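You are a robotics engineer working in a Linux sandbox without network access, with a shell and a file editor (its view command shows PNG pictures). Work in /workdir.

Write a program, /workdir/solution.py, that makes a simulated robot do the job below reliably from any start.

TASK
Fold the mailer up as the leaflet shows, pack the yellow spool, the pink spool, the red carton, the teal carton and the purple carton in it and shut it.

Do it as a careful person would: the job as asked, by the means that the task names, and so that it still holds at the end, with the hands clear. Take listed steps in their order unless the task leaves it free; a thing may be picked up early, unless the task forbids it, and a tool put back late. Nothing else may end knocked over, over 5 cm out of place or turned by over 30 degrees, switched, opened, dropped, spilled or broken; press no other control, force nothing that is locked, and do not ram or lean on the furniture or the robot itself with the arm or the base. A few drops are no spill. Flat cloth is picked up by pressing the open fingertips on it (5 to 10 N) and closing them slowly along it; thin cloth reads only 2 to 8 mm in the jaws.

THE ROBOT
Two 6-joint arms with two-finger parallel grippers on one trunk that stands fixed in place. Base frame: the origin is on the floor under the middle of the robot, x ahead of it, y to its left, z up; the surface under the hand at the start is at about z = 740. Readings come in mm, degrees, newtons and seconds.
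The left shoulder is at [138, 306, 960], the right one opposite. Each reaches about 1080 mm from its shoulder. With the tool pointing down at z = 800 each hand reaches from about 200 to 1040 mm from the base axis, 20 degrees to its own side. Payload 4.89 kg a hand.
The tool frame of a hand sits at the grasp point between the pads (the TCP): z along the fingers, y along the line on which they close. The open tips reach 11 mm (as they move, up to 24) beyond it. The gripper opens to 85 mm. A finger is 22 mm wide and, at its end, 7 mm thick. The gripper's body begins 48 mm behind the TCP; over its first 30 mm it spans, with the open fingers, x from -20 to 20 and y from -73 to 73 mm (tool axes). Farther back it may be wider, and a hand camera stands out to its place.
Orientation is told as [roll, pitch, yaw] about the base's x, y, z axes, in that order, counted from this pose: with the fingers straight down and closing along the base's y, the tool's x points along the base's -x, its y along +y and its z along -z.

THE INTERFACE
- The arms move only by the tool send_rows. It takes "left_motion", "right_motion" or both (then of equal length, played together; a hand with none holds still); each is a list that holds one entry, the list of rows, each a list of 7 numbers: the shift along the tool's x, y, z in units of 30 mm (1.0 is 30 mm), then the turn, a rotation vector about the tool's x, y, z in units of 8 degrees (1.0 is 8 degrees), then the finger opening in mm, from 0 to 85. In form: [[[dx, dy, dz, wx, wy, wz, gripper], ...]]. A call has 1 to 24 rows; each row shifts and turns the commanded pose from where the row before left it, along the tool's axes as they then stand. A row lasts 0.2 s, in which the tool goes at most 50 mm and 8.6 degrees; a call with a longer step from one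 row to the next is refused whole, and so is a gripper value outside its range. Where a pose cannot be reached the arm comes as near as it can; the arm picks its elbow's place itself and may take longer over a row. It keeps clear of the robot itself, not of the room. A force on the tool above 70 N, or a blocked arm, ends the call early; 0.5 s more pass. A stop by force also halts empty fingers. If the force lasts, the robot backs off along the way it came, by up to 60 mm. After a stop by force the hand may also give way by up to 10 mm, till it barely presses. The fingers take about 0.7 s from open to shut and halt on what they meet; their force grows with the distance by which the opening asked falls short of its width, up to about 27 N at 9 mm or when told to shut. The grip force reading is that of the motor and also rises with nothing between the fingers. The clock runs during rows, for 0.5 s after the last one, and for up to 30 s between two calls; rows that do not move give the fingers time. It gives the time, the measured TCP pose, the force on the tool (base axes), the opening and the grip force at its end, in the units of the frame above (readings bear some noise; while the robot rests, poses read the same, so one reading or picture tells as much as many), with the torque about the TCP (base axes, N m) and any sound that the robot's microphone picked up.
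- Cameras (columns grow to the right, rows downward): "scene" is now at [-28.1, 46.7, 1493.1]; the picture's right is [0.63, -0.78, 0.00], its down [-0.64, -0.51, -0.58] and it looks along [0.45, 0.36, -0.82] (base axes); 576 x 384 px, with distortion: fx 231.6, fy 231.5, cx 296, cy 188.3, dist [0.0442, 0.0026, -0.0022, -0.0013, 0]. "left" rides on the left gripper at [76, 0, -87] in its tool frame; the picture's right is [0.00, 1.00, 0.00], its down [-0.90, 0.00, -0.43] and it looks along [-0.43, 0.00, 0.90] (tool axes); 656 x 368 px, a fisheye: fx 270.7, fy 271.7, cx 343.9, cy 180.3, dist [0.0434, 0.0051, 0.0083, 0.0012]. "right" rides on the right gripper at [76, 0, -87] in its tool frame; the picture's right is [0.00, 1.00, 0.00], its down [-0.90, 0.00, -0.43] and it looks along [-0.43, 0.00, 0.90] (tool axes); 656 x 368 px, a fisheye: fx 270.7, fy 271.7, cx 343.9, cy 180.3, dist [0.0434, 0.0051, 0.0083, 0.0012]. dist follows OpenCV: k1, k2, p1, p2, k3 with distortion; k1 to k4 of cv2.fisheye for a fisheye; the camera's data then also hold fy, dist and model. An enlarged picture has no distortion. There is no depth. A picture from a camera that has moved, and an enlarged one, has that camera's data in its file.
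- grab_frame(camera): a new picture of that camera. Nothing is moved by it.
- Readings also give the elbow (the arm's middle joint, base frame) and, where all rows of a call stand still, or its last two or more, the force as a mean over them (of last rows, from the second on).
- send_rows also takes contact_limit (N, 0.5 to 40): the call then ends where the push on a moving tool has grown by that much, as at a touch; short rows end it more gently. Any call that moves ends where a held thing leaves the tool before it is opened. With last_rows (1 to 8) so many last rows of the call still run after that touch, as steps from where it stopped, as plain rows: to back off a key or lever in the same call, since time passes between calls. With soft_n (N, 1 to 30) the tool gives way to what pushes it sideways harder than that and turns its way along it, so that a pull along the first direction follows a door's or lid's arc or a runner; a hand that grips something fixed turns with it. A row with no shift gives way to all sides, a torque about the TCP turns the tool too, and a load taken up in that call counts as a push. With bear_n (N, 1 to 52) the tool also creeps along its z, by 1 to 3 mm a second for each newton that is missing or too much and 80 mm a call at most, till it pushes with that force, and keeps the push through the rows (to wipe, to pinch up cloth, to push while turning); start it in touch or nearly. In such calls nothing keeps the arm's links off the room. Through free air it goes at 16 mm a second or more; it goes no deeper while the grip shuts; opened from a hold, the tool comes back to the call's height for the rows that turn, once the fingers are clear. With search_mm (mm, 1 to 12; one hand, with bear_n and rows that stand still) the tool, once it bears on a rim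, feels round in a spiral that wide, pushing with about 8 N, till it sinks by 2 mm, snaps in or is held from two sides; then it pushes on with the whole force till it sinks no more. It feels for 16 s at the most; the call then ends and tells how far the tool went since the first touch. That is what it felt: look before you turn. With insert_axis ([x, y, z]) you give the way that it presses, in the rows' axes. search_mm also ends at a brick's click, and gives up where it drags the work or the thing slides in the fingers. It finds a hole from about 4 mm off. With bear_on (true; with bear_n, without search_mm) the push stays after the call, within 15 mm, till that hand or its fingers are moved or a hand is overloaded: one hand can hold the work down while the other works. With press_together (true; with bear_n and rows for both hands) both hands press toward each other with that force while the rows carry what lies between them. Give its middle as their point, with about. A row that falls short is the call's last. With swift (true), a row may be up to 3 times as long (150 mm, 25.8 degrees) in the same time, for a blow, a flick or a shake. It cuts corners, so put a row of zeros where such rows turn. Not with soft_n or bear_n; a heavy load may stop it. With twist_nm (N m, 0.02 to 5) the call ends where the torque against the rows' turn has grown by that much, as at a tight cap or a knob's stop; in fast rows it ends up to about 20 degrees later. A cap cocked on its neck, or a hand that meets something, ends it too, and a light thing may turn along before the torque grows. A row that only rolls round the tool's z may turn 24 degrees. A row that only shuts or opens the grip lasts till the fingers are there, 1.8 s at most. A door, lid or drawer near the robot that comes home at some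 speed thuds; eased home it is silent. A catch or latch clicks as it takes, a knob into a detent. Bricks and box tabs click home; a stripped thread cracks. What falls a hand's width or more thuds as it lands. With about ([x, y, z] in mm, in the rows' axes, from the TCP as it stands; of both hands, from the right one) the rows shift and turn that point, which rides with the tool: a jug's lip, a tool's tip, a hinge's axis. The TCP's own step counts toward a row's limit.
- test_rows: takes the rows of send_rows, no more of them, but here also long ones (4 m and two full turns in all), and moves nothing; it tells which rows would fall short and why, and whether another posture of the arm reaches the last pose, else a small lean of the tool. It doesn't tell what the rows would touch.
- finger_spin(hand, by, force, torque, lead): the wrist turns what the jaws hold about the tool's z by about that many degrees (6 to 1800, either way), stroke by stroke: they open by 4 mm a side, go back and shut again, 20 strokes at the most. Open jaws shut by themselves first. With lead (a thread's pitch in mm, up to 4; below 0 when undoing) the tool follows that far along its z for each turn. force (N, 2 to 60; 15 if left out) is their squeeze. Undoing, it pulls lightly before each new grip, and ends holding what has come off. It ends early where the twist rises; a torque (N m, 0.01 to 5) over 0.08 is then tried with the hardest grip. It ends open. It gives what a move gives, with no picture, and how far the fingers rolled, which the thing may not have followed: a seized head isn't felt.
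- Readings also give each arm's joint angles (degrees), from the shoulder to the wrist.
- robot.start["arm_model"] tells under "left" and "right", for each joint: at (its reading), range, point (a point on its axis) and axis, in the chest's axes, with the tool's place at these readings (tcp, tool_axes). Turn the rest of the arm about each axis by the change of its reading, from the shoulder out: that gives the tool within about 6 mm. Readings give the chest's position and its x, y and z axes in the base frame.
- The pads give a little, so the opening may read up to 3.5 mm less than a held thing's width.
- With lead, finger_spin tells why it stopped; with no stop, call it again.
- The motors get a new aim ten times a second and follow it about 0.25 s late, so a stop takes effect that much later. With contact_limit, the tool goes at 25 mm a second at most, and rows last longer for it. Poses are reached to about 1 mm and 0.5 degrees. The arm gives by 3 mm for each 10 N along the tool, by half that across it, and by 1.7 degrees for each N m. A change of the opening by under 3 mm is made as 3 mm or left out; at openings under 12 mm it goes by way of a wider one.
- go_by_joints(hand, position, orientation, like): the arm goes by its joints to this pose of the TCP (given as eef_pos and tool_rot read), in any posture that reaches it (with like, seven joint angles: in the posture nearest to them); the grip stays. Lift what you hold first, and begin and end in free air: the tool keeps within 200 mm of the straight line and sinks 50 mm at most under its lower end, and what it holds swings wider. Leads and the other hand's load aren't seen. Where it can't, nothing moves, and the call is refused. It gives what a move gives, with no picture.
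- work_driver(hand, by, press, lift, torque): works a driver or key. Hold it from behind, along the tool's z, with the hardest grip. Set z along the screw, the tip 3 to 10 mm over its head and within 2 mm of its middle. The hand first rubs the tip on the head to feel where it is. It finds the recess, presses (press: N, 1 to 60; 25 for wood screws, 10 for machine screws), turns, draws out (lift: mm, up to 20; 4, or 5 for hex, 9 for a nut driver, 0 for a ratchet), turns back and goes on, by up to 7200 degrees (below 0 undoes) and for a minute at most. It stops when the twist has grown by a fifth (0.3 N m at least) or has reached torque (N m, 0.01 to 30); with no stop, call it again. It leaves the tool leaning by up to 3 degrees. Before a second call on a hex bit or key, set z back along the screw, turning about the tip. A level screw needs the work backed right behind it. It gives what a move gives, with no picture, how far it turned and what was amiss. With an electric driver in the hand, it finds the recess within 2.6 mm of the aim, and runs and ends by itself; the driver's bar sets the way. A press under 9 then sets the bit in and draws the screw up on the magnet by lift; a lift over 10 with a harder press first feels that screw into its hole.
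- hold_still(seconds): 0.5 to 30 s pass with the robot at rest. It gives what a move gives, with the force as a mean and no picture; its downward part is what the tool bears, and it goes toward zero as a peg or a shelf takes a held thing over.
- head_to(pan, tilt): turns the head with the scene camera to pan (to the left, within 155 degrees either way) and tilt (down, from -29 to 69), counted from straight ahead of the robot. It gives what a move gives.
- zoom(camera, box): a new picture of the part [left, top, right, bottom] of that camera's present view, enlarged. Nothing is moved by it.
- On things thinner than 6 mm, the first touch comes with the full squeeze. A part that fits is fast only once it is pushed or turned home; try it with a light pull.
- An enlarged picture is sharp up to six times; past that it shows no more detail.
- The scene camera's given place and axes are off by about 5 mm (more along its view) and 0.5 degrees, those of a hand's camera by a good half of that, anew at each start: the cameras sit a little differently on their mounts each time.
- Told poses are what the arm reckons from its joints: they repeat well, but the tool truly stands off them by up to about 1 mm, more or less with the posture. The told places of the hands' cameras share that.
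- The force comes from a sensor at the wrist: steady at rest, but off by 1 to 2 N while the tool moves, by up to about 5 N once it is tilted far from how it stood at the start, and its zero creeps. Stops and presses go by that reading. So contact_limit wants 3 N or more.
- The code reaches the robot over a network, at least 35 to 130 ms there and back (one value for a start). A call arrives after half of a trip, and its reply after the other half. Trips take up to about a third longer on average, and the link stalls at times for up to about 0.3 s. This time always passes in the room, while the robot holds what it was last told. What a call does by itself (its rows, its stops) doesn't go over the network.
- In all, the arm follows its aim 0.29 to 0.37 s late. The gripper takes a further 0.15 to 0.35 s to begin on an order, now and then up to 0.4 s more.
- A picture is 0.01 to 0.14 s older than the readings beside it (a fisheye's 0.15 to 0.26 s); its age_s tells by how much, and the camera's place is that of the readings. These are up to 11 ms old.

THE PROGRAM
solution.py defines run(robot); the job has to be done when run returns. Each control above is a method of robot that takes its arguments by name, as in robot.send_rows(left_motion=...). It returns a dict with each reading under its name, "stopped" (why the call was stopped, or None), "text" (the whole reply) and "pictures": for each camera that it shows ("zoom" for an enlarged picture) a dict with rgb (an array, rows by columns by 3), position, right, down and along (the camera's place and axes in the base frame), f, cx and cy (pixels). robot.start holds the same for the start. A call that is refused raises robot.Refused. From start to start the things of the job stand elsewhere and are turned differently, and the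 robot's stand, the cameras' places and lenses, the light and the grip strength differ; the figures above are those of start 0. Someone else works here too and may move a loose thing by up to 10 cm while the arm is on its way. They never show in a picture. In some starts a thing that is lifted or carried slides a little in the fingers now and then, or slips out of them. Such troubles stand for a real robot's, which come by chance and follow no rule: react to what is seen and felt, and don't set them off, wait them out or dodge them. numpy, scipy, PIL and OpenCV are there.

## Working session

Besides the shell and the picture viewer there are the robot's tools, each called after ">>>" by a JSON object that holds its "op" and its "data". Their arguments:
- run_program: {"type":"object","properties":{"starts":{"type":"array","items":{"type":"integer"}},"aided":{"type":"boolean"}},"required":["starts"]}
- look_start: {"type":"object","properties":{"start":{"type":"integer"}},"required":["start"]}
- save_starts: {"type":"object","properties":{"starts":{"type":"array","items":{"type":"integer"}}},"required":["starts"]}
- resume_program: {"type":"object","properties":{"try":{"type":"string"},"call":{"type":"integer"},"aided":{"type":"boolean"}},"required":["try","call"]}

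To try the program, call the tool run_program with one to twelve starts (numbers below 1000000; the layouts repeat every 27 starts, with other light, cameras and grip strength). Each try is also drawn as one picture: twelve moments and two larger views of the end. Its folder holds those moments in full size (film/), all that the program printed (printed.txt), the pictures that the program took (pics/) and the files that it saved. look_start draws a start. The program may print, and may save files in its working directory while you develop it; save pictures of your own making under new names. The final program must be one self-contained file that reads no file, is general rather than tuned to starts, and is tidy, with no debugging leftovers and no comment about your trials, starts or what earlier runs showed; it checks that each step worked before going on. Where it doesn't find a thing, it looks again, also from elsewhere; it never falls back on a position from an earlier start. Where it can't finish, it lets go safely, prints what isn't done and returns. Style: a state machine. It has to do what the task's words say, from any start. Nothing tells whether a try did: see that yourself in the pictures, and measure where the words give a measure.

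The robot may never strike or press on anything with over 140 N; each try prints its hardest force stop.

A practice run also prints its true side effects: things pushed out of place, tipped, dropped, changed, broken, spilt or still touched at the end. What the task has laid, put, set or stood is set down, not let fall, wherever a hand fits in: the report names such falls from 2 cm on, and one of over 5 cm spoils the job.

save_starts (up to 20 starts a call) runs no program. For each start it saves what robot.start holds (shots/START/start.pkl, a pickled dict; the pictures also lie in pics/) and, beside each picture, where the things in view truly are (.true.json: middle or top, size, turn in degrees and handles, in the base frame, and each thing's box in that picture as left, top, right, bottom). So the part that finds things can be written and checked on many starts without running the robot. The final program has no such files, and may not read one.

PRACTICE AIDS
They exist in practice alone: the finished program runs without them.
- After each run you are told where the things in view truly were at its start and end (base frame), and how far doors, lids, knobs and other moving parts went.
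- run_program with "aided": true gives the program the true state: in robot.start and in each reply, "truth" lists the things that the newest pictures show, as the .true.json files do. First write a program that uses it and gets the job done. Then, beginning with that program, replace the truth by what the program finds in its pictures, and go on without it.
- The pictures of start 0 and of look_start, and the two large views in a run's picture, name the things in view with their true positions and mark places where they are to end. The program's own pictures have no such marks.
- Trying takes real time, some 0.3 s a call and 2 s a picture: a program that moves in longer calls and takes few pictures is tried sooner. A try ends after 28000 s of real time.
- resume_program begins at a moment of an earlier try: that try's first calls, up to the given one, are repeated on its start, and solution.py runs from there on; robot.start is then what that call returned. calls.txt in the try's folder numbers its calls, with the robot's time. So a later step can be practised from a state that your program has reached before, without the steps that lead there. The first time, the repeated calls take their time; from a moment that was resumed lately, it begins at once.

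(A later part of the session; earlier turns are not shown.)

```bash
cd /workdir && ls && wc -l src/* && cat dev/build dev/res dev/lg && cat src/h_fold.py
```

```text
__pycache__
dev
pics
runs
shots
solution.py
src
start0
  179 src/a_base.py
   80 src/b_arm.py
   89 src/c_view.py
  113 src/d_fit.py
  219 src/e_find.py
  182 src/f_plan.py
  268 src/g_rig.py
  250 src/h_fold.py
  595 src/i_job.py
 1975 total
#!/bin/bash
# build [files...]: solution.py = sources (+ dev files)
cd /workdir; dev/cat; cat dev/S.py "$@" > solution.py; python3 -m py_compile solution.py; python3 -m pyflakes dev/S.py 2>/dev/null; wc -l solution.py; date +%T
#!/usr/bin/env python3
# res RUN START CALL [extra.py]: build a resume version of solution.py
import sys,pickle,base64,zlib,subprocess
run,start,call=sys.argv[1],sys.argv[2],int(sys.argv[3])
sn=pickle.load(open(f'/workdir/runs/{run}_start{start}/snaps.pkl','rb'))
if call not in sn: print({k:pickle.loads(v)[0] for k,v in sn.items()}); sys.exit()
open('/workdir/dev/r_.py','w').write(f'''
import base64,zlib
def _resume(robot): return _restore(robot,zlib.decompress(base64.b64decode({base64.b64encode(zlib.compress(sn[call]))!r})),{call})
def run(robot):
    J,state=_resume(robot); J.run(state)
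''')
subprocess.run(['/workdir/dev/build','dev/log.py','dev/r_.py',*sys.argv[4:]])
#!/bin/bash
# lg run start from to : compact log between call numbers
awk -v a=${3:-0} -v b=${4:-9999} '{ if ($1 ~ /^[0-9]+$/) n=$1; if (n>=a && n<=b) print }' /workdir/runs/$1_start$2/log.txt | sed -e 's/ stops so far: [0-9]*, the hardest at [0-9]* N//' -e 's/; the commanded pose.*//' -e 's/(the readings are.*//' -e 's/  */ /g' -e 's/\[ /[/g' -e 's/ \]/]/g' | grep -v "@ locate" | cut -c1-${5:-200}


# ---------------------------------------------------------------- working the card with the fingers

PAD = 6.5
BACK_PROFILE = [0, 7, 10, 38, 45, 90], [PAD, PAD, 12, 12, 30, 60]  # the shut fingers' half width over their tip
EDGE_PROFILE = [0, 38, 42, 62, 66, 104, 108], [11, 11, 13, 13, 20, 20, 54]


def outer_face(*panels):
    """The outer face of panels (length, crease angle) in a row, as (out, up) from the first crease, 1 mm apart."""
    start, angle, points = vec(0, THICK / 2), 0, []
    for length, crease in panels:
        angle += crease
        along = heading(angle)[:2]
        points.append(start + heading(angle - 90)[:2] * THICK / 2
                      + np.linspace(0, length, int(length) + 1)[:, None] * along)
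        start = start + length * along
    return np.concatenate(points)


def beside(face, height, profile=BACK_PROFILE):
    """How far out upright fingers with their tip at a height stand when they touch a face."""
    face = face[face[:, 1] >= min(height, face[:, 1].max()) - 0.5]
    return (face[:, 0] + np.interp(face[:, 1] - height, *profile)).max()


def hold(hand, point, axes, force, against=0):
    """Presses the shut fingers on the flat card, with a force that leans a little against the work."""
    touch = vec(*point, THICK - min(axes[2] @ (x, y, 0) for x in (-9, 9) for y in (-6, 6)))
    push = (against * 0.15 - Z) * force
    hand.go((touch + Z * 5, axes))
    hand.go(touch, touch + 0.17 * push + 0.15 * axes[:, 2] * (axes[:, 2] @ push), step=2, pause=1, insist=1)
    if hand.force()[2] < 0.25 * force:
        raise Failed("the hand does not bear on the card")


def hold_corner(hand):
    """Presses on the top of the front wall, at its left end."""
    hand.go((vec(-93.5, -69, 62), HOLD_CORNER))
    hand.go(vec(-93, -68.5, 49.5), step=5, pause=1)
    if hand.force()[2] < 5:
        raise Failed("the hand does not bear on the front wall")


def lift_edge(hand, crease, out, length, axes, force, top):
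    """Catches a flat panel's edge with the fingertip and lifts it along its arc."""
    def at(radius, angle=0):
        return crease + out * (PAD + radius * cos(angle)) + Z * (radius * sin(angle) - 2)

    for attempt in range(3):
        hand.go((at(length + 8) + Z * 40, axes), at(length + 5) + Z * 12,
                *(at(length + 4) + Z * rise for rise in (6, 4, 3, 2, 1, 0)), step=30, pause=1, insist=1)
        radius = length - force / 3.5
        while radius > length - 12:
            hand.go(at(radius), step=2, pause=1, insist=3)
            push = hand.force() @ out
            if push > 0.85 * force:
                break
            radius -= np.clip((force - push) / 2.7, 0.8, 2.5)
        if radius > length - 12:
            hand.go(*(at(radius, angle) for angle in np.linspace(0, top, 9)[1:]), pause=3, insist=1)
            if np.linalg.norm(hand.force()) > 0.4 * force:
                hand.go(hand.aim() + out * 10)
                return
        hand.go(hand.tip() + Z * 25)
        force += 1.5
    raise Failed("the fingertip does not catch the card's edge")


def fold_panel(hand, crease, out, length, axes, top, seconds):
    """Gets the fingers behind a raised panel and folds it over to an angle for a while."""
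    def at(angle):
        height = max(1, length * sin(angle) - 16) if angle < 90 else max(6, (length - 13) * sin(angle) + 1.5 - 1.5 * cos(angle))
        return crease + out * (beside(outer_face((length, angle)), height) - 0.7) + Z * height

    behind = crease + out * (length + 15)
    hand.go((behind + Z * min(hand.aim()[2], 30), axes), behind + Z * 12, step=25)
    hand.go(behind + Z, *(at(angle) for angle in np.linspace(14, top, (top - 14) // 8)), step=12, pause=1, insist=1)
    hand.rig.wait(seconds)
    hand.go(*(at(top - back) + Z * 8 for back in (20, 40, 60)), step=15)
    hand.rise(HOVER)


def fold_ear(hand, end, first, top):
    """Sweeps the ear at one end (-1 front, 1 back) of the standing right side inward."""
    def at(angle):
        along, normal = vec(-sin(angle), end * cos(angle), 0), vec(cos(angle), end * sin(angle), 0)
        return vec(SIDE_X, end * EAR_Y, 13) + along * 40 + normal * (1.5 + 11 * abs(normal[1]) + 12 * abs(normal[0]))

    hand.go((at(first) + Z * 55, UPRIGHT), at(first))
    hand.go(*(at(angle) for angle in np.linspace(first + 15, top, 13)), step=25, pause=1)
    hand.rig.wait(3)
    hand.go(*(at(top - back) for back in (20, 40, 60, 78)), at(top - 78) + Z * 52, at(top - 78) + (50, 0, 60), step=22)


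def stand_side(hand):
    """Pushes the right side upright again after its ears have been folded."""
    def at(angle):
        return vec(SIDE_X + beside(outer_face((SIDE_LEN, angle)), 32), 0, 32)

    hand.go((at(60) + Z * 35, UPRIGHT), at(60), at(76))
    hand.go(at(97), step=4, pause=2, contact_limit=5)
    hand.go(at(70), at(70) + Z * 50)


def roll_front(hand):
    """Gets under the curled inner wall, stands the front wall up and rolls it over. The hand stays on the roll."""
    crease, out = vec(25, -WALL_Y, 0), -Y

    def behind(wall, curl):
        face = outer_face((WALL_LEN, wall), (TOP_LEN, curl * 0.4), (INNER_LEN, curl * 0.6))
        height = max(0.5, face[-17, 1] if wall + curl > 90 else face[-1, 1] - 18)
        return crease + out * beside(face, height) + Z * height

    def over(curl):
        reach, height = outer_face((WALL_LEN, 88), (TOP_LEN, curl * 0.5), (INNER_LEN, curl * 0.5))[-18]
        return crease + out * reach + Z * (height + PAD * abs(sin(88 + curl) / cos(88 + curl)) + 1.5)

    start = crease + out * (WALL_LEN + TOP_LEN + INNER_LEN + 13)
    hand.go(start + Z * 25, start + Z * 4, start + Z * 0.5, step=15, pause=1, insist=1)
    hand.go(*(behind(*angles) for angles in ((0, 20), (0, 35), (0, 48), (10, 52), (20, 52), (30, 50))),
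            *((behind(wall, 48), tool(0, (wall - 30) / 4, 0)) for wall in (40, 50, 60, 70, 80, 88)),
            step=15, pause=1, insist=2)
    hand.go(*(over(curl) for curl in (60, 75, 90, 100, 110)), step=8, pause=1)
    if hand.force()[2] < 3:
        raise Failed("the inner wall is not under the finger")


def stand_front(hand):
    """Pushes a front wall that is already rolled upright again. The hand stays on its top."""
    def behind(wall, height):
        face = outer_face((WALL_LEN, wall), (TOP_LEN, 30))
        return vec(25, -WALL_Y - beside(face, height), height)

    hand.go((vec(25, -140, 18), SIDEWAYS))
    hand.go(*(behind(wall, 0.45 * wall) for wall in range(40, 91, 10)), (vec(25, -78, 44), tool(0, 14, 0)),
            step=10, pause=1)
    hand.go(vec(25, -77, 51), vec(25, -73, 53), vec(25, -69, 52), step=3, pause=1, insist=1)
    if np.linalg.norm(hand.force()) < 2:
        raise Failed("the front wall is not under the finger")


def pinch_front(hand, other):
    """Straddles the rolled front wall and squeezes the inner wall against the ears. The hand keeps its grip."""
    def closed():
        for _ in range(2):
            if hand.rig.width(hand.name) > 11:
                hand.rig.wait(1.5)
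        return hand.rig.width(hand.name) <= 11

    hand.go(vec(5, 25, 30), (vec(-50, 30, 100), tool(150, 25, 140)), (vec(-65, -30, 100), STRADDLE, 40),
            vec(-60, -61, 75), pause=2)
    hand.go(vec(-60, -61, 42), step=6, pause=1, insist=2)
    hand.go((vec(-60, -59, 28), None, 32), (vec(-60, -61, 18), None, 26), step=4, pause=1, insist=2)
    other.go(other.aim() + Z * 25, vec(25, -66, 70), insist=2)
    hand.go(vec(-60, -62, 11), (vec(-60, -67, 11), None, 14), step=5, pause=2, insist=2)
    hand.go((vec(-60, -68, 11), None, 3), pause=4, insist=2)
    if not closed():
        other.go((vec(25, -64, 70), None, 36), pause=2, insist=2)
        other.go(vec(25, -64, 11), (vec(25, -67, 11), None, 20), step=12, pause=1, insist=2)
        other.go((vec(25, -68, 11), None, 3), pause=5, insist=2)
        closed()
        other.grip(36)
        other.go(vec(25, -66, 70), (None, None, 0), pause=4, insist=2)


def press_tabs(hand, pincher):
    """Presses on the wall's top, beside the pinching hand, till the tabs click into their slots."""
    rig, pinch = hand.rig, pincher.tip()
    ridge = vec(25, pinch[1] + 0.5, 0)
    hand.go(ridge + Z * 59)
    for height in range(51, 32, -3):
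        rig.play({**hand.way(ridge + Z * height), **pincher.way(pinch - Z * 3)}, step=2, pause=2, insist=2)
        if hand.force()[2] > (22 if "click" in rig.heard else 45):
            break
    pincher.grip(13)
    if "click" not in rig.heard:
        hand.go(hand.tip() - Z * 3, step=4, insist=2)
        pincher.grip(3, pause=8)
        hand.go(hand.tip() - Z * 10, step=3, pause=3, insist=2)
    pincher.grip(40)
    pincher.rise(HOVER + 10)
    hand.rise(HOVER)
    if "click" not in rig.heard:
        raise Failed("the tabs do not click home")


def swing_back_wall(hand):
    """Takes the lid by its flap and swings it up, under a light pull, so that the back wall's crease gives."""
    def at(angle):
        lean = 0.45 * angle
        return (vec(40, WALL_Y, 1.5) + vec(0, cos(angle), sin(angle)) * 182 + vec(0, -sin(lean), cos(lean)) * 8.5,
                tool(0, lean, -90))

    hand.go((vec(40, FLAP_Y, 10), SIDEWAYS), pause=1)
    hand.grip(0, pause=4)
    hand.go(*(at(angle) for angle in (5, 10, 15, 20, 30, 40, 50, 60, 70, 80, 88, 94)), step=25, pause=1)
    hand.rig.wait(3)
    hand.go(*(at(angle) for angle in (80, 70, 60, 50, 45)), step=25)
    hand.grip(50)
    tip, axes = at(45)
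    hand.go(tip - axes[:, 2] * 50)


def swing_lid(holder, pusher):
    """One hand holds the box while the other pushes the lid over from behind and lets it stand ajar."""
    def on_lid(wall, lid, along=55):
        face = outer_face((WALL_LEN, wall), (134, lid))[49:]
        height = face[along, 1] if wall + lid > 90 else face[-1, 1] - (134 - along)
        reach = beside(face[along:] if wall + lid > 90 else face, height, EDGE_PROFILE)
        return vec(-20, WALL_Y + reach, height)

    hold_corner(holder)
    pusher.go((vec(-20, 260, 55), BACKWARD))
    pusher.go(*(on_lid(*place) for place in (
        (28, 0, 98), (35, 0, 98), (45, 0, 96), (55, 0, 93), (65, 3, 88), (75, 6, 82), (83, 8, 76), (90, 8, 70),
        (90, 18, 65), (90, 28, 62), (90, 36, 58), (90, 43), (90, 50), (90, 57), (90, 64))), step=15, pause=1)
    pusher.go(vec(-20, 60, 100), vec(-20, 110, 115), step=20)


def tuck_flap(tucker, pusher, deeper):
    """One hand sits astride the lid's crease and lowers the lid; the other tucks the flap in behind the front wall."""
    def astride(lid, off=0):
        axes, opening = tool(0, 100.5 - lid, 90), 62
        back_fingertip = vec(-20, WALL_Y + 2, 39)
        middle = back_fingertip - axes[:, 1] * np.sign(axes[1, 1]) * opening / 2
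        return middle + axes[:, 2] * (TIP[2] - tip_depth(opening) - off), axes, opening

    def on_flap(lid, slope, down):
        return (vec(-20, WALL_Y - LID_LEN * sin(lid), 49.5 + LID_LEN * cos(lid)) - vec(0, cos(slope), sin(slope)) * down
                + vec(0, -sin(slope), cos(slope)) * 1.5 - TUCK[:, 1] * np.sign(TUCK[1, 1]) * PAD)

    pusher.go(astride(58, 75), astride(58, 30), pause=1)
    pusher.go(astride(58), astride(62), step=8, pause=1, insist=2)
    tip = tucker.tip()
    tucker.go(tip + (-1, 0, 3), tip + (-10, -5, 8), step=8)
    tucker.go(vec(-110, -125, 80), step=20)
    pusher.go(astride(67), insist=1)
    tucker.go((vec(-60, -120, 98), TUCK), vec(-20, -106, 97), on_flap(68, 15, 35), step=25)
    tucker.go(*(on_flap(68, *place) for place in ((30, 34), (45, 32), (60, 30), (72, 28.5), (85, 27))), step=6, pause=1)
    for way, lid in ((on_flap(72, 88, 27), 73), (on_flap(75, 90, 25), 77), (on_flap(75, 90, 25) - Y * 12, 82)):
        tucker.rig.play({**tucker.way(way + Y * deeper), **pusher.way(astride(lid))}, step=4, pause=2, insist=1)
    tucker.go(vec(-30, -130, 90))
    if pusher.force()[2] < 14:
        pusher.go(astride(86), astride(91), step=4, pause=2, insist=1)
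    caught = pusher.force()[2] > 14
    pusher.go(astride(80, 20), astride(70, 75), insist=1)
    if caught:
        raise Failed("the flap or a wing catches on a wall")
```

```bash
cd /workdir && cat src/i_job.py
```

```text
# ---------------------------------------------------------------- the job

SLOTS = {  # in the order of packing: the place in the box, the way the jaws close and the width between them
    "purple carton": ((0, 46), 90, 32),
    "red carton": ((0, 7), 0, 52),
    "teal carton": ((0, -33.5), 0, 52),
    "yellow spool": ((-59, 1), 90, 50),
    "pink spool": ((59, 1), 90, 50),
}
SIDE_OF = {1: "right", -1: "left"}
LOCKED = {"front wall": 90, "wall top": 92, "inner wall": 87, "left side": 90, "right side": 90,
          "left front ear": 90, "right front ear": 90}
ROLLED = [{"front wall": wall, "wall top": top, "inner wall": inner}
          for wall, top, inner in ((0, 5, 12), (25, 15, 30), (50, 25, 65), (50, 45, 70))]
SHUT = {"back wall": 89, "lid": 90, "flap": 88, "left back ear": 90, "right back ear": 90}
AJAR = [{"back wall": wall, "lid": lid, "flap": flap}
        for wall, lid, flap in ((87, 77, 90), (82, 66, 55), (78, 56, 50), (72, 47, 50), (65, 38, 50), (55, 25, 50))]


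def moved(pose, before):
    return np.linalg.norm((pose - before) * (1, 1, 3))


class State(enum.Enum):
    SURVEY = "find the mailer and the things"
    ARRANGE = "make room to work"
    SIDES = "fold up the sides"
    EARS = "fold in the ears"
    FRONT = "roll over the front wall and lock its tabs"
    WINGS = "crease the wings"
    FLAP = "crease the flap"
    BACK = "fold up the back wall"
    PACK = "pack the things"
    SHUT = "shut the lid"
    DONE = "done"


class Job:
    """The state machine. Each state's method does one piece of work, checks it and returns the next state."""

    def __init__(self, robot):
        self.rig = Rig(robot)
        self.pose, self.angles, self.items, self.packed = None, {}, {}, {}
        self.places, self.calibrated_at, self.slides, self.held = None, None, 0, None
        self.outcomes, self.strays, self.tries = [], set(), collections.Counter()
        self.handlers = {State.SURVEY: self.survey, State.ARRANGE: self.arrange, State.SIDES: self.fold_side,
                         State.EARS: self.fold_ears, State.FRONT: self.fold_front, State.WINGS: self.crease_wing,
                         State.FLAP: self.crease_flap, State.BACK: self.fold_back, State.PACK: self.pack_item,
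                         State.SHUT: self.shut_lid}

    def run(self, state=State.SURVEY):
        failures = collections.Counter()
        while state is not State.DONE:
            try:
                state = self.handlers[state]()
            except Failed as trouble:
                print(f"Trouble trying to {state.value}: {trouble}.")
                failures[state] += 1
                self.let_go()
                if failures[state] > 4:
                    print("Not done: " + ", ".join(left.value for left in self.remaining()) + ".")
                    break
                state = State.SURVEY if self.places is None else State.ARRANGE
        self.withdraw()

    # ---- what is known

    def unfolded(self, part, least):
        """The mirrors that bring a panel which is not yet folded to the right hand."""
        return [mirror for mirror, side in SIDE_OF.items() if self.angles.get(f"{side} {part}", 0) < least]

    def remaining(self):
        angle = self.angles.get
        pending = {State.SIDES: self.unfolded("side", 75),
                   State.EARS: self.unfolded("front ear", 70) + self.unfolded("back ear", 70),
                   State.FRONT: angle("front wall", 0) < 80,
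                   State.WINGS: self.unfolded("wing", 80), State.FLAP: angle("flap", 0) < 35,
                   State.BACK: angle("back wall", 0) < 25, State.PACK: len(self.packed) < len(SLOTS),
                   State.SHUT: angle("lid", 0) < 85}
        return [state for state, waiting in pending.items() if waiting]

    def next_state(self):
        return (self.remaining() + [State.DONE])[0]

    def parts_left(self):
        users = {"sides": {State.SIDES, State.EARS, State.WINGS}, "front": {State.FRONT},
                 "flap": {State.FLAP}, "back": {State.BACK}, "lid": {State.SHUT}}
        return [part for part, states in users.items() if states & set(self.remaining())]

    def loose_items(self):
        return {name: pose for name, pose in self.items.items() if name not in self.packed}

    def things(self, without=None):
        """Points on the mailer and on the things that lie about."""
        points = [Frame(self.pose).point(card_points(self.angles))]
        for name, pose in self.items.items():
            if name != without:
                points += [(*pose[:2], BENCH_Z + ITEM_HEIGHT) + item_outline(name, pose[2]) * size for size in (1, 0.5)]
        return cKDTree(np.concatenate(points))

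    # ---- getting about

    def travel(self, **goals):
        self.rig.travel(goals, self.things())

    def park(self, *hands):
        away = {hand: self.rig.parked[hand] for hand in hands
                if np.linalg.norm(self.rig.aim[hand].tip - self.rig.parked[hand].tip) > 10}
        if away:
            self.travel(**away)

    def let_go(self):
        """Puts back a thing that is held, opens the fingers and takes both hands up and off the work."""
        if self.held:
            self.put_back()
        for hand in HANDS:
            width = self.rig.width(hand)
            aim = self.rig.aim[hand] = self.rig.measured(hand, min(width + 22, 85) if width > 1 else 0)
            rise = max(BENCH_Z + HOVER + 20 - aim.tip[2], 10)
            with contextlib.suppress(Failed):
                self.rig.play({hand: [aim] * 6 + [aim._replace(tip=aim.tip + Z * rise)]}, step=20, insist=2)

    def withdraw(self):
        if self.rig.parked:
            with contextlib.suppress(Failed):
                self.park(*HANDS)

    def hands(self, mirror):
        frame = Frame(self.pose, mirror)
        return Hand(self.rig, frame.left, frame), Hand(self.rig, frame.right, frame)

    def approach(self, mirror, left, right):
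        """Brings both hands to stops over the mailer, makes sure where it lies and returns them."""
        for _ in range(3):
            before = self.pose
            hands = self.hands(mirror)
            self.travel(**{hand.name: hand.way((*stop, 0)[:3])[hand.name][0] for hand, stop in zip(hands, (left, right))})
            self.locate()
            if moved(self.pose, before) < 12:
                return self.hands(mirror)
            if work_ease(self.rig.room, self.pose[None], self.parts_left())[0] < 2:
                break
        raise Failed("the mailer has been moved")

    def take_hold(self, mirror, spot, axes, force, against, ready):
        """The left hand holds the card down at a spot while the right one gets ready. Returns both."""
        holder, _ = self.approach(mirror, (vec(*spot, HOVER), axes), ready)
        hold(holder, spot, axes, force, against)
        before = self.pose
        self.locate()
        if moved(self.pose, before) > 8:
            raise Failed("the mailer has been moved")
        return self.hands(mirror)

    # ---- looking

    def mailer_views(self):
        middle = Frame(self.pose).point(MIDDLE)
        near = [hand for hand in HANDS if np.linalg.norm(self.rig.aim[hand].tip - middle) < 400]
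        return [self.rig.zoom(np.concatenate(outlines(self.pose, self.angles)))] + [self.rig.look(hand) for hand in near]

    def locate(self, shapes=None):
        """Finds the mailer's pose anew, taking it to have one of these shapes. Returns the pictures."""
        shapes = shapes or [self.angles]
        for attempt in range(3):
            views = self.mailer_views()
            for angles in by_likeness(views, self.pose, shapes):
                pose, _, share = fit_mailer(views, self.pose, angles, loose=list(angles),
                                            reaches=(12, 6) if self.calibrated_at is None else (10, 4, 2))
                if share > 0.55:
                    self.pose, self.angles = pose, angles
                    return views
            if attempt and not self.held:
                self.park(*HANDS)
            scene, yaws = self.rig.look("scene"), self.pose[2] + np.arange(-45, 46, 5)
            guess, share = max((search_mailer(scene, angles, self.pose, yaws) for angles in shapes), key=lambda fit: fit[1])
            if share > 0.35:
                self.pose = guess
        raise Failed("the mailer is not to be seen")

    def expect(self, *outcomes):
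        """Names the ways in which the creases may stand after the next piece of work, the wanted one first."""
        self.outcomes = [{**self.angles, **outcome} for outcome in outcomes]

    def reconsider(self):
        """Finds the mailer's pose, and which of the expected shapes it has."""
        views = self.locate(self.outcomes)
        if self.outcomes:
            if len(views) == 1:
                views += self.look_over(Frame(self.pose).origin)
            self.angles, self.outcomes = by_likeness(views, self.pose, self.outcomes)[0], []

    def confirm(self):
        """Checks in pictures that the creases stand as wanted."""
        wanted = self.outcomes[0]
        self.reconsider()
        if self.angles is not wanted:
            raise Failed("the card has sprung back")

    def calibrate(self):
        """Learns how the cameras sit on their mounts from pictures of the flat blank. Returns the pictures."""
        for _ in range(3):
            self.park(*HANDS)
            self.locate()
            before, views = self.pose, []
            for hand in HANDS:
                for pose in self.rig.viewpoints(hand, Frame(self.pose).point(MIDDLE), 2):
                    self.travel(**{hand: pose})
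                    views.append(self.rig.look(hand))
                self.park(hand)
            views += self.locate()[:1]
            if np.linalg.norm(self.pose - before) < 4:
                self.pose, _, share = fit_mailer(views, self.pose, {}, cameras=list(self.rig.errors), reaches=(20, 10, 4, 2))
                if share > 0.6:
                    self.calibrated_at = self.pose
                    return views
        raise Failed("the pictures of the blank do not agree")

    def spot_item(self, name, views):
        """The pose of a thing in the picture that shows it best, or None."""
        allowed = (self.rig.room.inset(MAP) > -10) & (np.linalg.norm(MAP - Frame(self.pose).point(MIDDLE), axis=-1) < 640)
        pose, score = max((find_item(view, name, allowed) for view in views), key=lambda fit: fit[1])
        return pose if score > 0.54 else None

    def look_over(self, target):
        """Pictures of a place from the nearer hand."""
        hand, views = min(HANDS, key=lambda hand: np.linalg.norm(shoulder(hand) - target)), []
        for viewpoint in self.rig.viewpoints(hand, target, 1):
            self.park(OTHER[hand])
            self.travel(**{hand: viewpoint})
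            views.append(self.rig.look(hand))
        self.learn(views)
        return views

    def learn(self, views):
        self.rig.room.learn(views, outlines(self.pose, self.angles) + [footprint(*item) for item in self.items.items()])

    def search_item(self, name):
        """Looks for a thing again, first from where the hands are, then from over the bench."""
        pose = self.spot_item(name, [self.rig.look(camera) for camera in self.rig.errors])
        room = self.rig.room
        middle = room.bench.local(Frame(self.pose).point(MIDDLE))
        targets = [room.bench.point((middle[0] + x, y, 0)) for x, y in ((0, 250), (-300, 180), (280, 180), (-300, 400), (280, 400))]
        if name in self.items:
            targets.insert(0, vec(*self.items[name][:2], BENCH_Z))
        for target in targets:
            if pose is None:
                pose = self.spot_item(name, self.look_over(target) + [self.rig.look("scene")])
        if pose is None:
            raise Failed(f"the {name} is not to be seen")
        self.items[name] = pose

    # ---- handling the things

    def best_grip(self, name, hands, widths, leans=(0,)):
        """The easiest way to grip a thing: its ease, the hand, the pose with open jaws and the width between them."""
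        pose, things, options = self.items[name], self.things(without=name), []
        for hand, width, lean, turn in itertools.product(hands, widths, leans, range(0, 360, 15)):
            if "carton" in name and (turn + 90 * (width == ITEMS[name][0])) % 180:
                continue
            axes, opening = tool(pose[2] + turn, lean, pose[2] + turn), min(width + 22, 85)
            tip = (vec(*pose[:2], BENCH_Z + THICK * self.in_box(pose, 20) + 8)
                   + axes[:, 2] * (TIP[2] - tip_depth(width) + 6 - 0.1 * abs(lean)))
            ease, balls = self.rig.ease_alone(hand, tip + np.outer((8, 45, HOVER), Z), np.tile(axes, (3, 1, 1)), opening)
            near = balls[:, :HAND_BALLS + 5]
            gap = (things.query(near[..., :3])[0] - near[..., 3]).min() + 10
            detour = abs(solve_arm(hand, tip, axes)[0][5]) / 60 + np.linalg.norm(tip - shoulder(hand)) / 200 + abs(lean) / 3
            options.append((min(ease.min(), gap, 25) - detour + 5, hand, Pose(tip, axes, opening), width))
        return max(options, key=lambda option: option[0])

    def pick(self, name, hands, widths, leans=(0,)):
        """Grips a thing and lifts it a little. Returns the hand and its pose at the grip."""
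        for _ in range(5):
            ease, hand, grip, width = self.best_grip(name, hands, widths, leans)
            if ease < -6:
                raise Failed(f"the hands have no room at the {name}")
            self.park(OTHER[hand])
            self.travel(**{hand: grip._replace(tip=grip.tip + Z * HOVER)})
            grip = self.centred(name, hand, grip, 20)
            if grip is None:
                continue
            self.rig.play({hand: [grip._replace(tip=grip.tip + Z * rise) for rise in (50, 24)]}, step=25, pause=2)
            grip = self.centred(name, hand, grip, 8)
            if grip is None:
                continue
            self.rig.play({hand: [grip._replace(tip=grip.tip + Z * 24)]})
            if self.rig.play({hand: [grip]}, step=5, contact_limit=8) and self.rig.aim[hand].tip[2] > grip.tip[2] + 4:
                continue
            self.rig.play({hand: [grip._replace(opening=width - 5)]}, pause=5)
            if width - 4.2 < self.rig.width(hand) < width + 3:
                self.held = name, hand, grip._replace(opening=width)
                self.rig.play({hand: [Pose(grip.tip + Z * 12, grip.axes, width - 5)]}, step=12)
                return self.held[1:]
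            self.rig.play({hand: [grip]}, pause=4)
        raise Failed(f"the {name} cannot be gripped")

    def centred(self, name, hand, grip, tolerance):
        """The grip, corrected by a picture from the hand; None if the thing lies elsewhere."""
        known = self.items[name]
        pose, score = fit_item(self.rig.look(hand), name, known, THICK * self.in_box(known, 20))
        if score < 0.4:
            self.travel(**{hand: grip._replace(tip=grip.tip + Z * (HOVER + 50))})
            self.search_item(name)
            return None
        shift, turn = vec(*(pose - known)[:2], 0), wrap(2 * (pose[2] - known[2])) / 2 * ("carton" in name)
        self.items[name] = pose
        if max(np.linalg.norm(shift), abs(turn)) < tolerance:
            return Pose(grip.tip + shift, spin(Z, turn) @ grip.axes, grip.opening)

    def holding(self):
        _, hand, grip = self.held
        return self.rig.width(hand) > grip.opening - 4.2

    def carry(self, name, hand, place, height):
        """Brings the held thing to a height over a place, keeping it as low as the way allows."""
        goal = Pose(place.tip + Z * height, place.axes, self.rig.aim[hand].opening)
        self.rig.travel({hand: goal}, self.things(without=name), loaded=True)
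        if not self.holding():
            raise Failed(f"the {name} has slipped out")

    def set_down(self, name, hand, place, yaw):
        """Lowers the held thing till it stands, opens and rises."""
        squeeze = self.rig.aim[hand].opening
        self.rig.play({hand: [Pose(vec(*place.tip[:2], self.rig.aim[hand].tip[2]), place.axes, squeeze)]}, step=15)
        self.rig.play({hand: [Pose(place.tip - Z * 0.5, place.axes, squeeze)]}, step=5, contact_limit=6)
        if not self.holding():
            raise Failed(f"the {name} has slipped out")
        if self.rig.aim[hand].tip[2] > place.tip[2] + 12:
            raise Failed(f"something is in the way of the {name}")
        there = self.rig.aim[hand]._replace(opening=squeeze + 12)
        self.rig.play({hand: [there]}, pause=4, insist=1)
        self.held, self.items[name] = None, vec(*(place.tip - place.axes[:, 2] * 4)[:2], yaw)
        self.rig.play({hand: [there._replace(tip=vec(*there.tip[:2], BENCH_Z + HOVER + 5))]}, step=25, pause=2)

    def put_back(self):
        """Returns a thing that is still held to where it lay, or notes where it was lost."""
        name, hand, grip = self.held
        with contextlib.suppress(Failed):
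            if self.holding():
                self.carry(name, hand, grip, 12)
                self.set_down(name, hand, grip, self.items[name][2])
        if self.held:
            here = self.rig.aim[hand]
            if self.holding():
                with contextlib.suppress(Failed):
                    self.rig.play({hand: [here._replace(tip=vec(*here.tip[:2], grip.tip[2]))]}, step=5, contact_limit=6)
            self.held, self.strays = None, self.strays | {name}
            self.items[name] = vec(*here.tip[:2], self.items[name][2])

    def in_box(self, pose, slack=0):
        x, y, _ = Frame(self.pose).local((*pose[:2], 0))
        return abs(x) < 70 + slack and -42 - slack < y < 52 + slack

    def free_place(self, name, hand, grip, route):
        """The nearest free place off the blank's route where an upright hand can reach a thing.

        Returns the cost of going there, the hand's pose and the thing's new turn.
        """
        room, known = self.rig.room, self.items[name]
        spots = MAP[::4, ::4][(room.inset(MAP[::4, ::4]) > 50) & (room.low[::4, ::4] > 70)]
        others = np.array([pose[:2] for other, pose in self.items.items() if other != name])
        space = np.minimum(item_room(route, spots) - ITEMS[name][0] / 2 - 25, cKDTree(others).query(spots[:, :2])[0] - 100)
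        middle, options = vec(*known[:2], BENCH_Z), []
        for turn in range(-90, 91, 45):
            axes = spin(Z, turn) @ grip.axes
            ease = np.min([self.rig.ease_alone(hand, spots + Z * rise, np.tile(held, (len(spots), 1, 1)), 85)[0]
                           for rise, held in ((10, axes), (HOVER, axes), (HOVER, tool(azimuth(axes[:, 0]))))], 0)
            cost = (np.linalg.norm(spots - middle, axis=1) / 25 + abs(turn) / 30 + np.maximum(25 - ease, 0)
                    + np.maximum(-space, 0) + 5 * np.maximum(-np.minimum(space + 12, ease), 0))
            spot = spots[cost.argmin()]
            options.append((cost.min(), Pose(spot + spin(Z, turn) @ (grip.tip - middle), axes, grip.opening), known[2] + turn))
        return min(options, key=lambda option: option[0])

    def put_aside(self, name, route):
        """Moves a thing to a free place, with the hand that does it more easily."""
        length, width, _ = ITEMS[name]
        widths, leans = [size for size in {length, width} if size < 60], (0, -20, 20)

        def cost(hand):
            ease, _, grip, _ = self.best_grip(name, [hand], widths, leans)
            return self.free_place(name, hand, grip, route)[0] - ease + 20 * max(-ease, 0)

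        hand, grip = self.pick(name, [min(HANDS, key=cost)], widths, leans)
        _, place, yaw = self.free_place(name, hand, grip, route)
        self.carry(name, hand, place, 12)
        self.set_down(name, hand, place, yaw)

    def slide(self, route):
        """Presses fingertips on the card and slides it along the first part of a route."""
        def lies_flat(name):
            return name is None or (not self.angles.get(name) and lies_flat(PANELS[name][0]))

        part, fingers = plan_push(self.rig.room, route, [name for name in PUSH_SPOTS if lies_flat(name)])
        self.park(*(set(HANDS) - set(fingers)))

        def poses(pose, height):
            return {hand: Pose(Frame(pose).point(spot + Z * height), Frame(pose).tool(axes), 0)
                    for hand, (spot, axes) in fingers.items()}

        self.travel(**poses(self.pose, HOVER))
        self.locate()
        if moved(self.pose, part[0]) > 12:
            return
        self.rig.play({hand: [pose] for hand, pose in poses(self.pose, 12).items()}, pause=2)
        self.locate()
        if moved(self.pose, part[0]) > 15:
            return
        self.rig.play({hand: [pose] for hand, pose in poses(self.pose, -0.5).items()}, step=2.5, pause=1, insist=1)
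        track = [poses(pose + (self.pose - part[0]), -0.5) for pose in part]
        self.rig.play({hand: [stop[hand] for stop in track] for hand in fingers}, step=14, pause=1, insist=3)
        self.pose = part[-1]
        self.rig.play({hand: [poses(self.pose, rise)[hand] for rise in (10, HOVER + 30)] for hand in fingers}, pause=2)
        self.locate()

    # ---- the states

    def survey(self):
        rig = self.rig
        views = [rig.look(camera) for camera in rig.errors]
        pan, tilt = rig.readings["head pan, tilt"]
        for turn in (-35, 35, 0):
            self.pose, share = search_mailer(views[0], {}, (600, 0), range(-180, 180, 5))
            if share > 0.45:
                break
            views[0] = rig.turn_head(pan + turn, tilt)
        else:
            raise Failed("the blank is not to be seen")
        rig.room = Room(*find_bench(views[0], self.pose))
        self.items = {}
        self.learn([rig.balanced(view) for view in views])
        rig.find_parking(self.pose)
        fresh = self.calibrate() + [rig.look(camera) for camera in rig.errors]
        rig.room = Room(*find_bench(views[0], self.pose))
        self.learn(views + fresh)
        self.items = {name: pose for name in ITEMS if (pose := self.spot_item(name, fresh)) is not None}
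        for name in ITEMS:
            if name not in self.items:
                self.search_item(name)
            self.learn([])
            if on_map(rig.room.tall, self.items[name]) < 170:
                self.look_over(vec(*self.items[name][:2], BENCH_Z))
        self.places = work_places(rig.room)
        return State.ARRANGE

    def arrange(self):
        self.reconsider()
        while self.strays:
            self.search_item(self.strays.pop())
        route = plan_slide(self.rig.room, self.places, self.pose, self.loose_items(), self.parts_left())
        blocking = in_the_way(route, self.loose_items())
        self.slides += 1
        if self.slides > 25:
            raise Failed("there is no place with room to work")
        if blocking:
            self.put_aside(blocking[0], route)
        elif len(route) > 1:
            self.slide(route)
        else:
            self.rig.find_parking(self.pose)
            if not self.angles and np.linalg.norm((self.pose - self.calibrated_at)[:2]) > 40:
                self.calibrate()
            return self.next_state()
        return State.ARRANGE

    def raise_panel(self, mirror, name, outcomes, holding, crease, out, length, top):
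        """One hand holds the card down while the other lifts a panel by its edge and folds it over."""
        axes = UPRIGHT if out[0] else SIDEWAYS
        holder, worker = self.take_hold(mirror, *holding, 35, out, (crease + out * (length + 15) + Z * HOVER, axes))
        self.expect(*outcomes)
        if self.angles.get(name, 0) < 15:
            lift_edge(worker, crease, out, length, axes, force=10 if out[0] else 12, top=42)
        fold_panel(worker, crease, out, length, axes, top, seconds=4 if top > 90 else 1)
        holder.rise(HOVER + 20)
        self.confirm()
        return self.next_state()

    def fold_side(self):
        mirror = self.unfolded("side", 75)[0]
        side, front, back = (f"{SIDE_OF[mirror]} {part}" for part in ("side", "front ear", "back ear"))
        outcomes = [{side: angle, front: ear, back: ear} for angle, ear in ((90, -35), (0, 0), (25, 0), (50, 0))]
        return self.raise_panel(mirror, side, outcomes, ((-45, 0), HOLD_BESIDE), X * SIDE_X, X, SIDE_LEN, 165)

    def fold_ears(self):
        mirror = min(self.unfolded("front ear", 70) + self.unfolded("back ear", 70))
        side, front, back = (f"{SIDE_OF[mirror]} {part}" for part in ("side", "front ear", "back ear"))
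        holder, worker = self.take_hold(mirror, (-45, 0), HOLD_BESIDE, 22, 0, (vec(145, -95, HOVER), UPRIGHT))
        self.expect(*({side: 88, front: a, back: b} for a in (82, 10, -35) for b in (94, 10, -35)))
        for ear, end, top in ((front, -1, 150), (back, 1, 170)):
            if self.angles[ear] < 70:
                fold_ear(worker, end, -62, top)
        stand_side(worker)
        holder.rise(HOVER + 20)
        self.confirm()
        return self.next_state()

    def fold_front(self):
        holder, worker = self.take_hold(better_mirror(self.rig.room, self.pose, "front"), (10, 20), HOLD_BEHIND, 38, -Y,
                                        (vec(25, -186, HOVER), SIDEWAYS))
        self.expect(LOCKED, *ROLLED)
        wall = self.angles.get("front wall", 0)
        if wall < 10:
            lift_edge(worker, vec(25, -125, 0), -Y, 47, SIDEWAYS, force=14, top=58)
        if wall < 35:
            roll_front(worker)
        else:
            stand_front(worker)
        self.rig.heard = ""
        pinch_front(holder, worker)
        press_tabs(worker, holder)
        self.confirm()
        return self.next_state()

    def crease_wing(self):
        mirror = self.unfolded("wing", 80)[0]
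        wing = f"{SIDE_OF[mirror]} wing"
        return self.raise_panel(mirror, wing, [{wing: angle} for angle in (92, 0, 25, 50)], ((-40, 200), HOLD_BESIDE),
                                vec(WING_X, 200, 0), X, WING_LEN, 165)

    def crease_flap(self):
        mirror = better_mirror(self.rig.room, self.pose, "flap")
        return self.raise_panel(mirror, "flap", [{"flap": angle} for angle in (48, 0, 18)], ((0, 160), HOLD_BEFORE),
                                Y * FLAP_Y, Y, FLAP_LEN, 88)

    def fold_back(self):
        holder, worker = self.approach(better_mirror(self.rig.room, self.pose, "back"),
                                       (vec(-94, -70, HOVER + 10), HOLD_CORNER), (vec(40, FLAP_Y, HOVER), SIDEWAYS, 72))
        hold_corner(holder)
        self.expect(*({"back wall": wall, "lid": lid} for wall, lid in ((39, 2), (0, 0), (12, 2), (0, 35))))
        swing_back_wall(worker)
        holder.rise(HOVER + 20)
        self.confirm()
        return self.next_state()

    def pack_item(self):
        name = next(name for name in SLOTS if name not in self.packed)
        (x, y), closing, width = SLOTS[name]
        if "carton" in name and self.packed:
            y += np.clip(self.packed[list(self.packed)[-1]][1], -4, 0)
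        if self.best_grip(name, HANDS, [width])[0] < 0:
            self.put_aside(name, self.pose[None])
        hand, _ = self.pick(name, HANDS, [width])

        def place(camera):
            frame = Frame(self.pose)
            return Pose(frame.point((x, y, THICK + 2 + tip_depth(width) - TIP[2])), frame.tool(tool(camera)), width)

        def merit(camera):
            tip, axes, _ = place(camera)
            wrists = [solve_arm(hand, *pose[:2])[0][5] for pose in (place(camera), self.rig.aim[hand])]
            return (min(self.rig.ease_alone(hand, tip + Z * 30, axes, width)[0], 15)
                    - abs(wrists[0] - wrists[1]) / 60 - 5 * (wrap(camera) == 90))

        camera = max((closing - 90, closing + 90), key=merit)
        for _ in range(3):
            before = self.pose
            self.carry(name, hand, place(camera), 56)
            self.locate()
            if moved(self.pose, before) < 12:
                break
        self.set_down(name, hand, place(camera), self.pose[2])
        self.items[name], score = fit_item(self.rig.look(hand), name, self.items[name], THICK)
        error = Frame(self.pose).local((*self.items[name][:2], 0))[:2] - SLOTS[name][0]
        self.tries[name] += 1
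        if score < 0.35 or (abs(error - (0, y - SLOTS[name][0][1])) > vec(5, 3) + 2 * self.tries[name]).any():
            raise Failed(f"the {name} is not in its place")
        self.packed[name] = error
        if len(self.packed) == len(SLOTS):
            self.check_contents()
        return self.next_state()

    def check_contents(self):
        """Looks into the box from above; whatever is not there has to be packed anew."""
        views = self.look_over(Frame(self.pose).origin) + self.locate()
        for name in SLOTS:
            fits = [fit_item(view, name, self.items[name], THICK) for view in views]
            if not any(score > 0.3 and self.in_box(pose) for pose, score in fits):
                del self.packed[name]
                raise Failed(f"the {name} is not in the box")

    def shut_lid(self):
        tucker, pusher = self.approach(better_mirror(self.rig.room, self.pose, "lid"),
                                       (vec(-94, -70, HOVER + 10), HOLD_CORNER), (vec(-20, 265, 170), BACKWARD))
        self.expect(SHUT, {}, *AJAR)
        swing_lid(tucker, pusher)
        self.tries["lid"] += 1
        tuck_flap(tucker, pusher, min(2 * self.tries["lid"], 6))
        self.rig.wait(4)
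        self.confirm()
        return self.next_state()


def run(robot):
    Job(robot).run()
```

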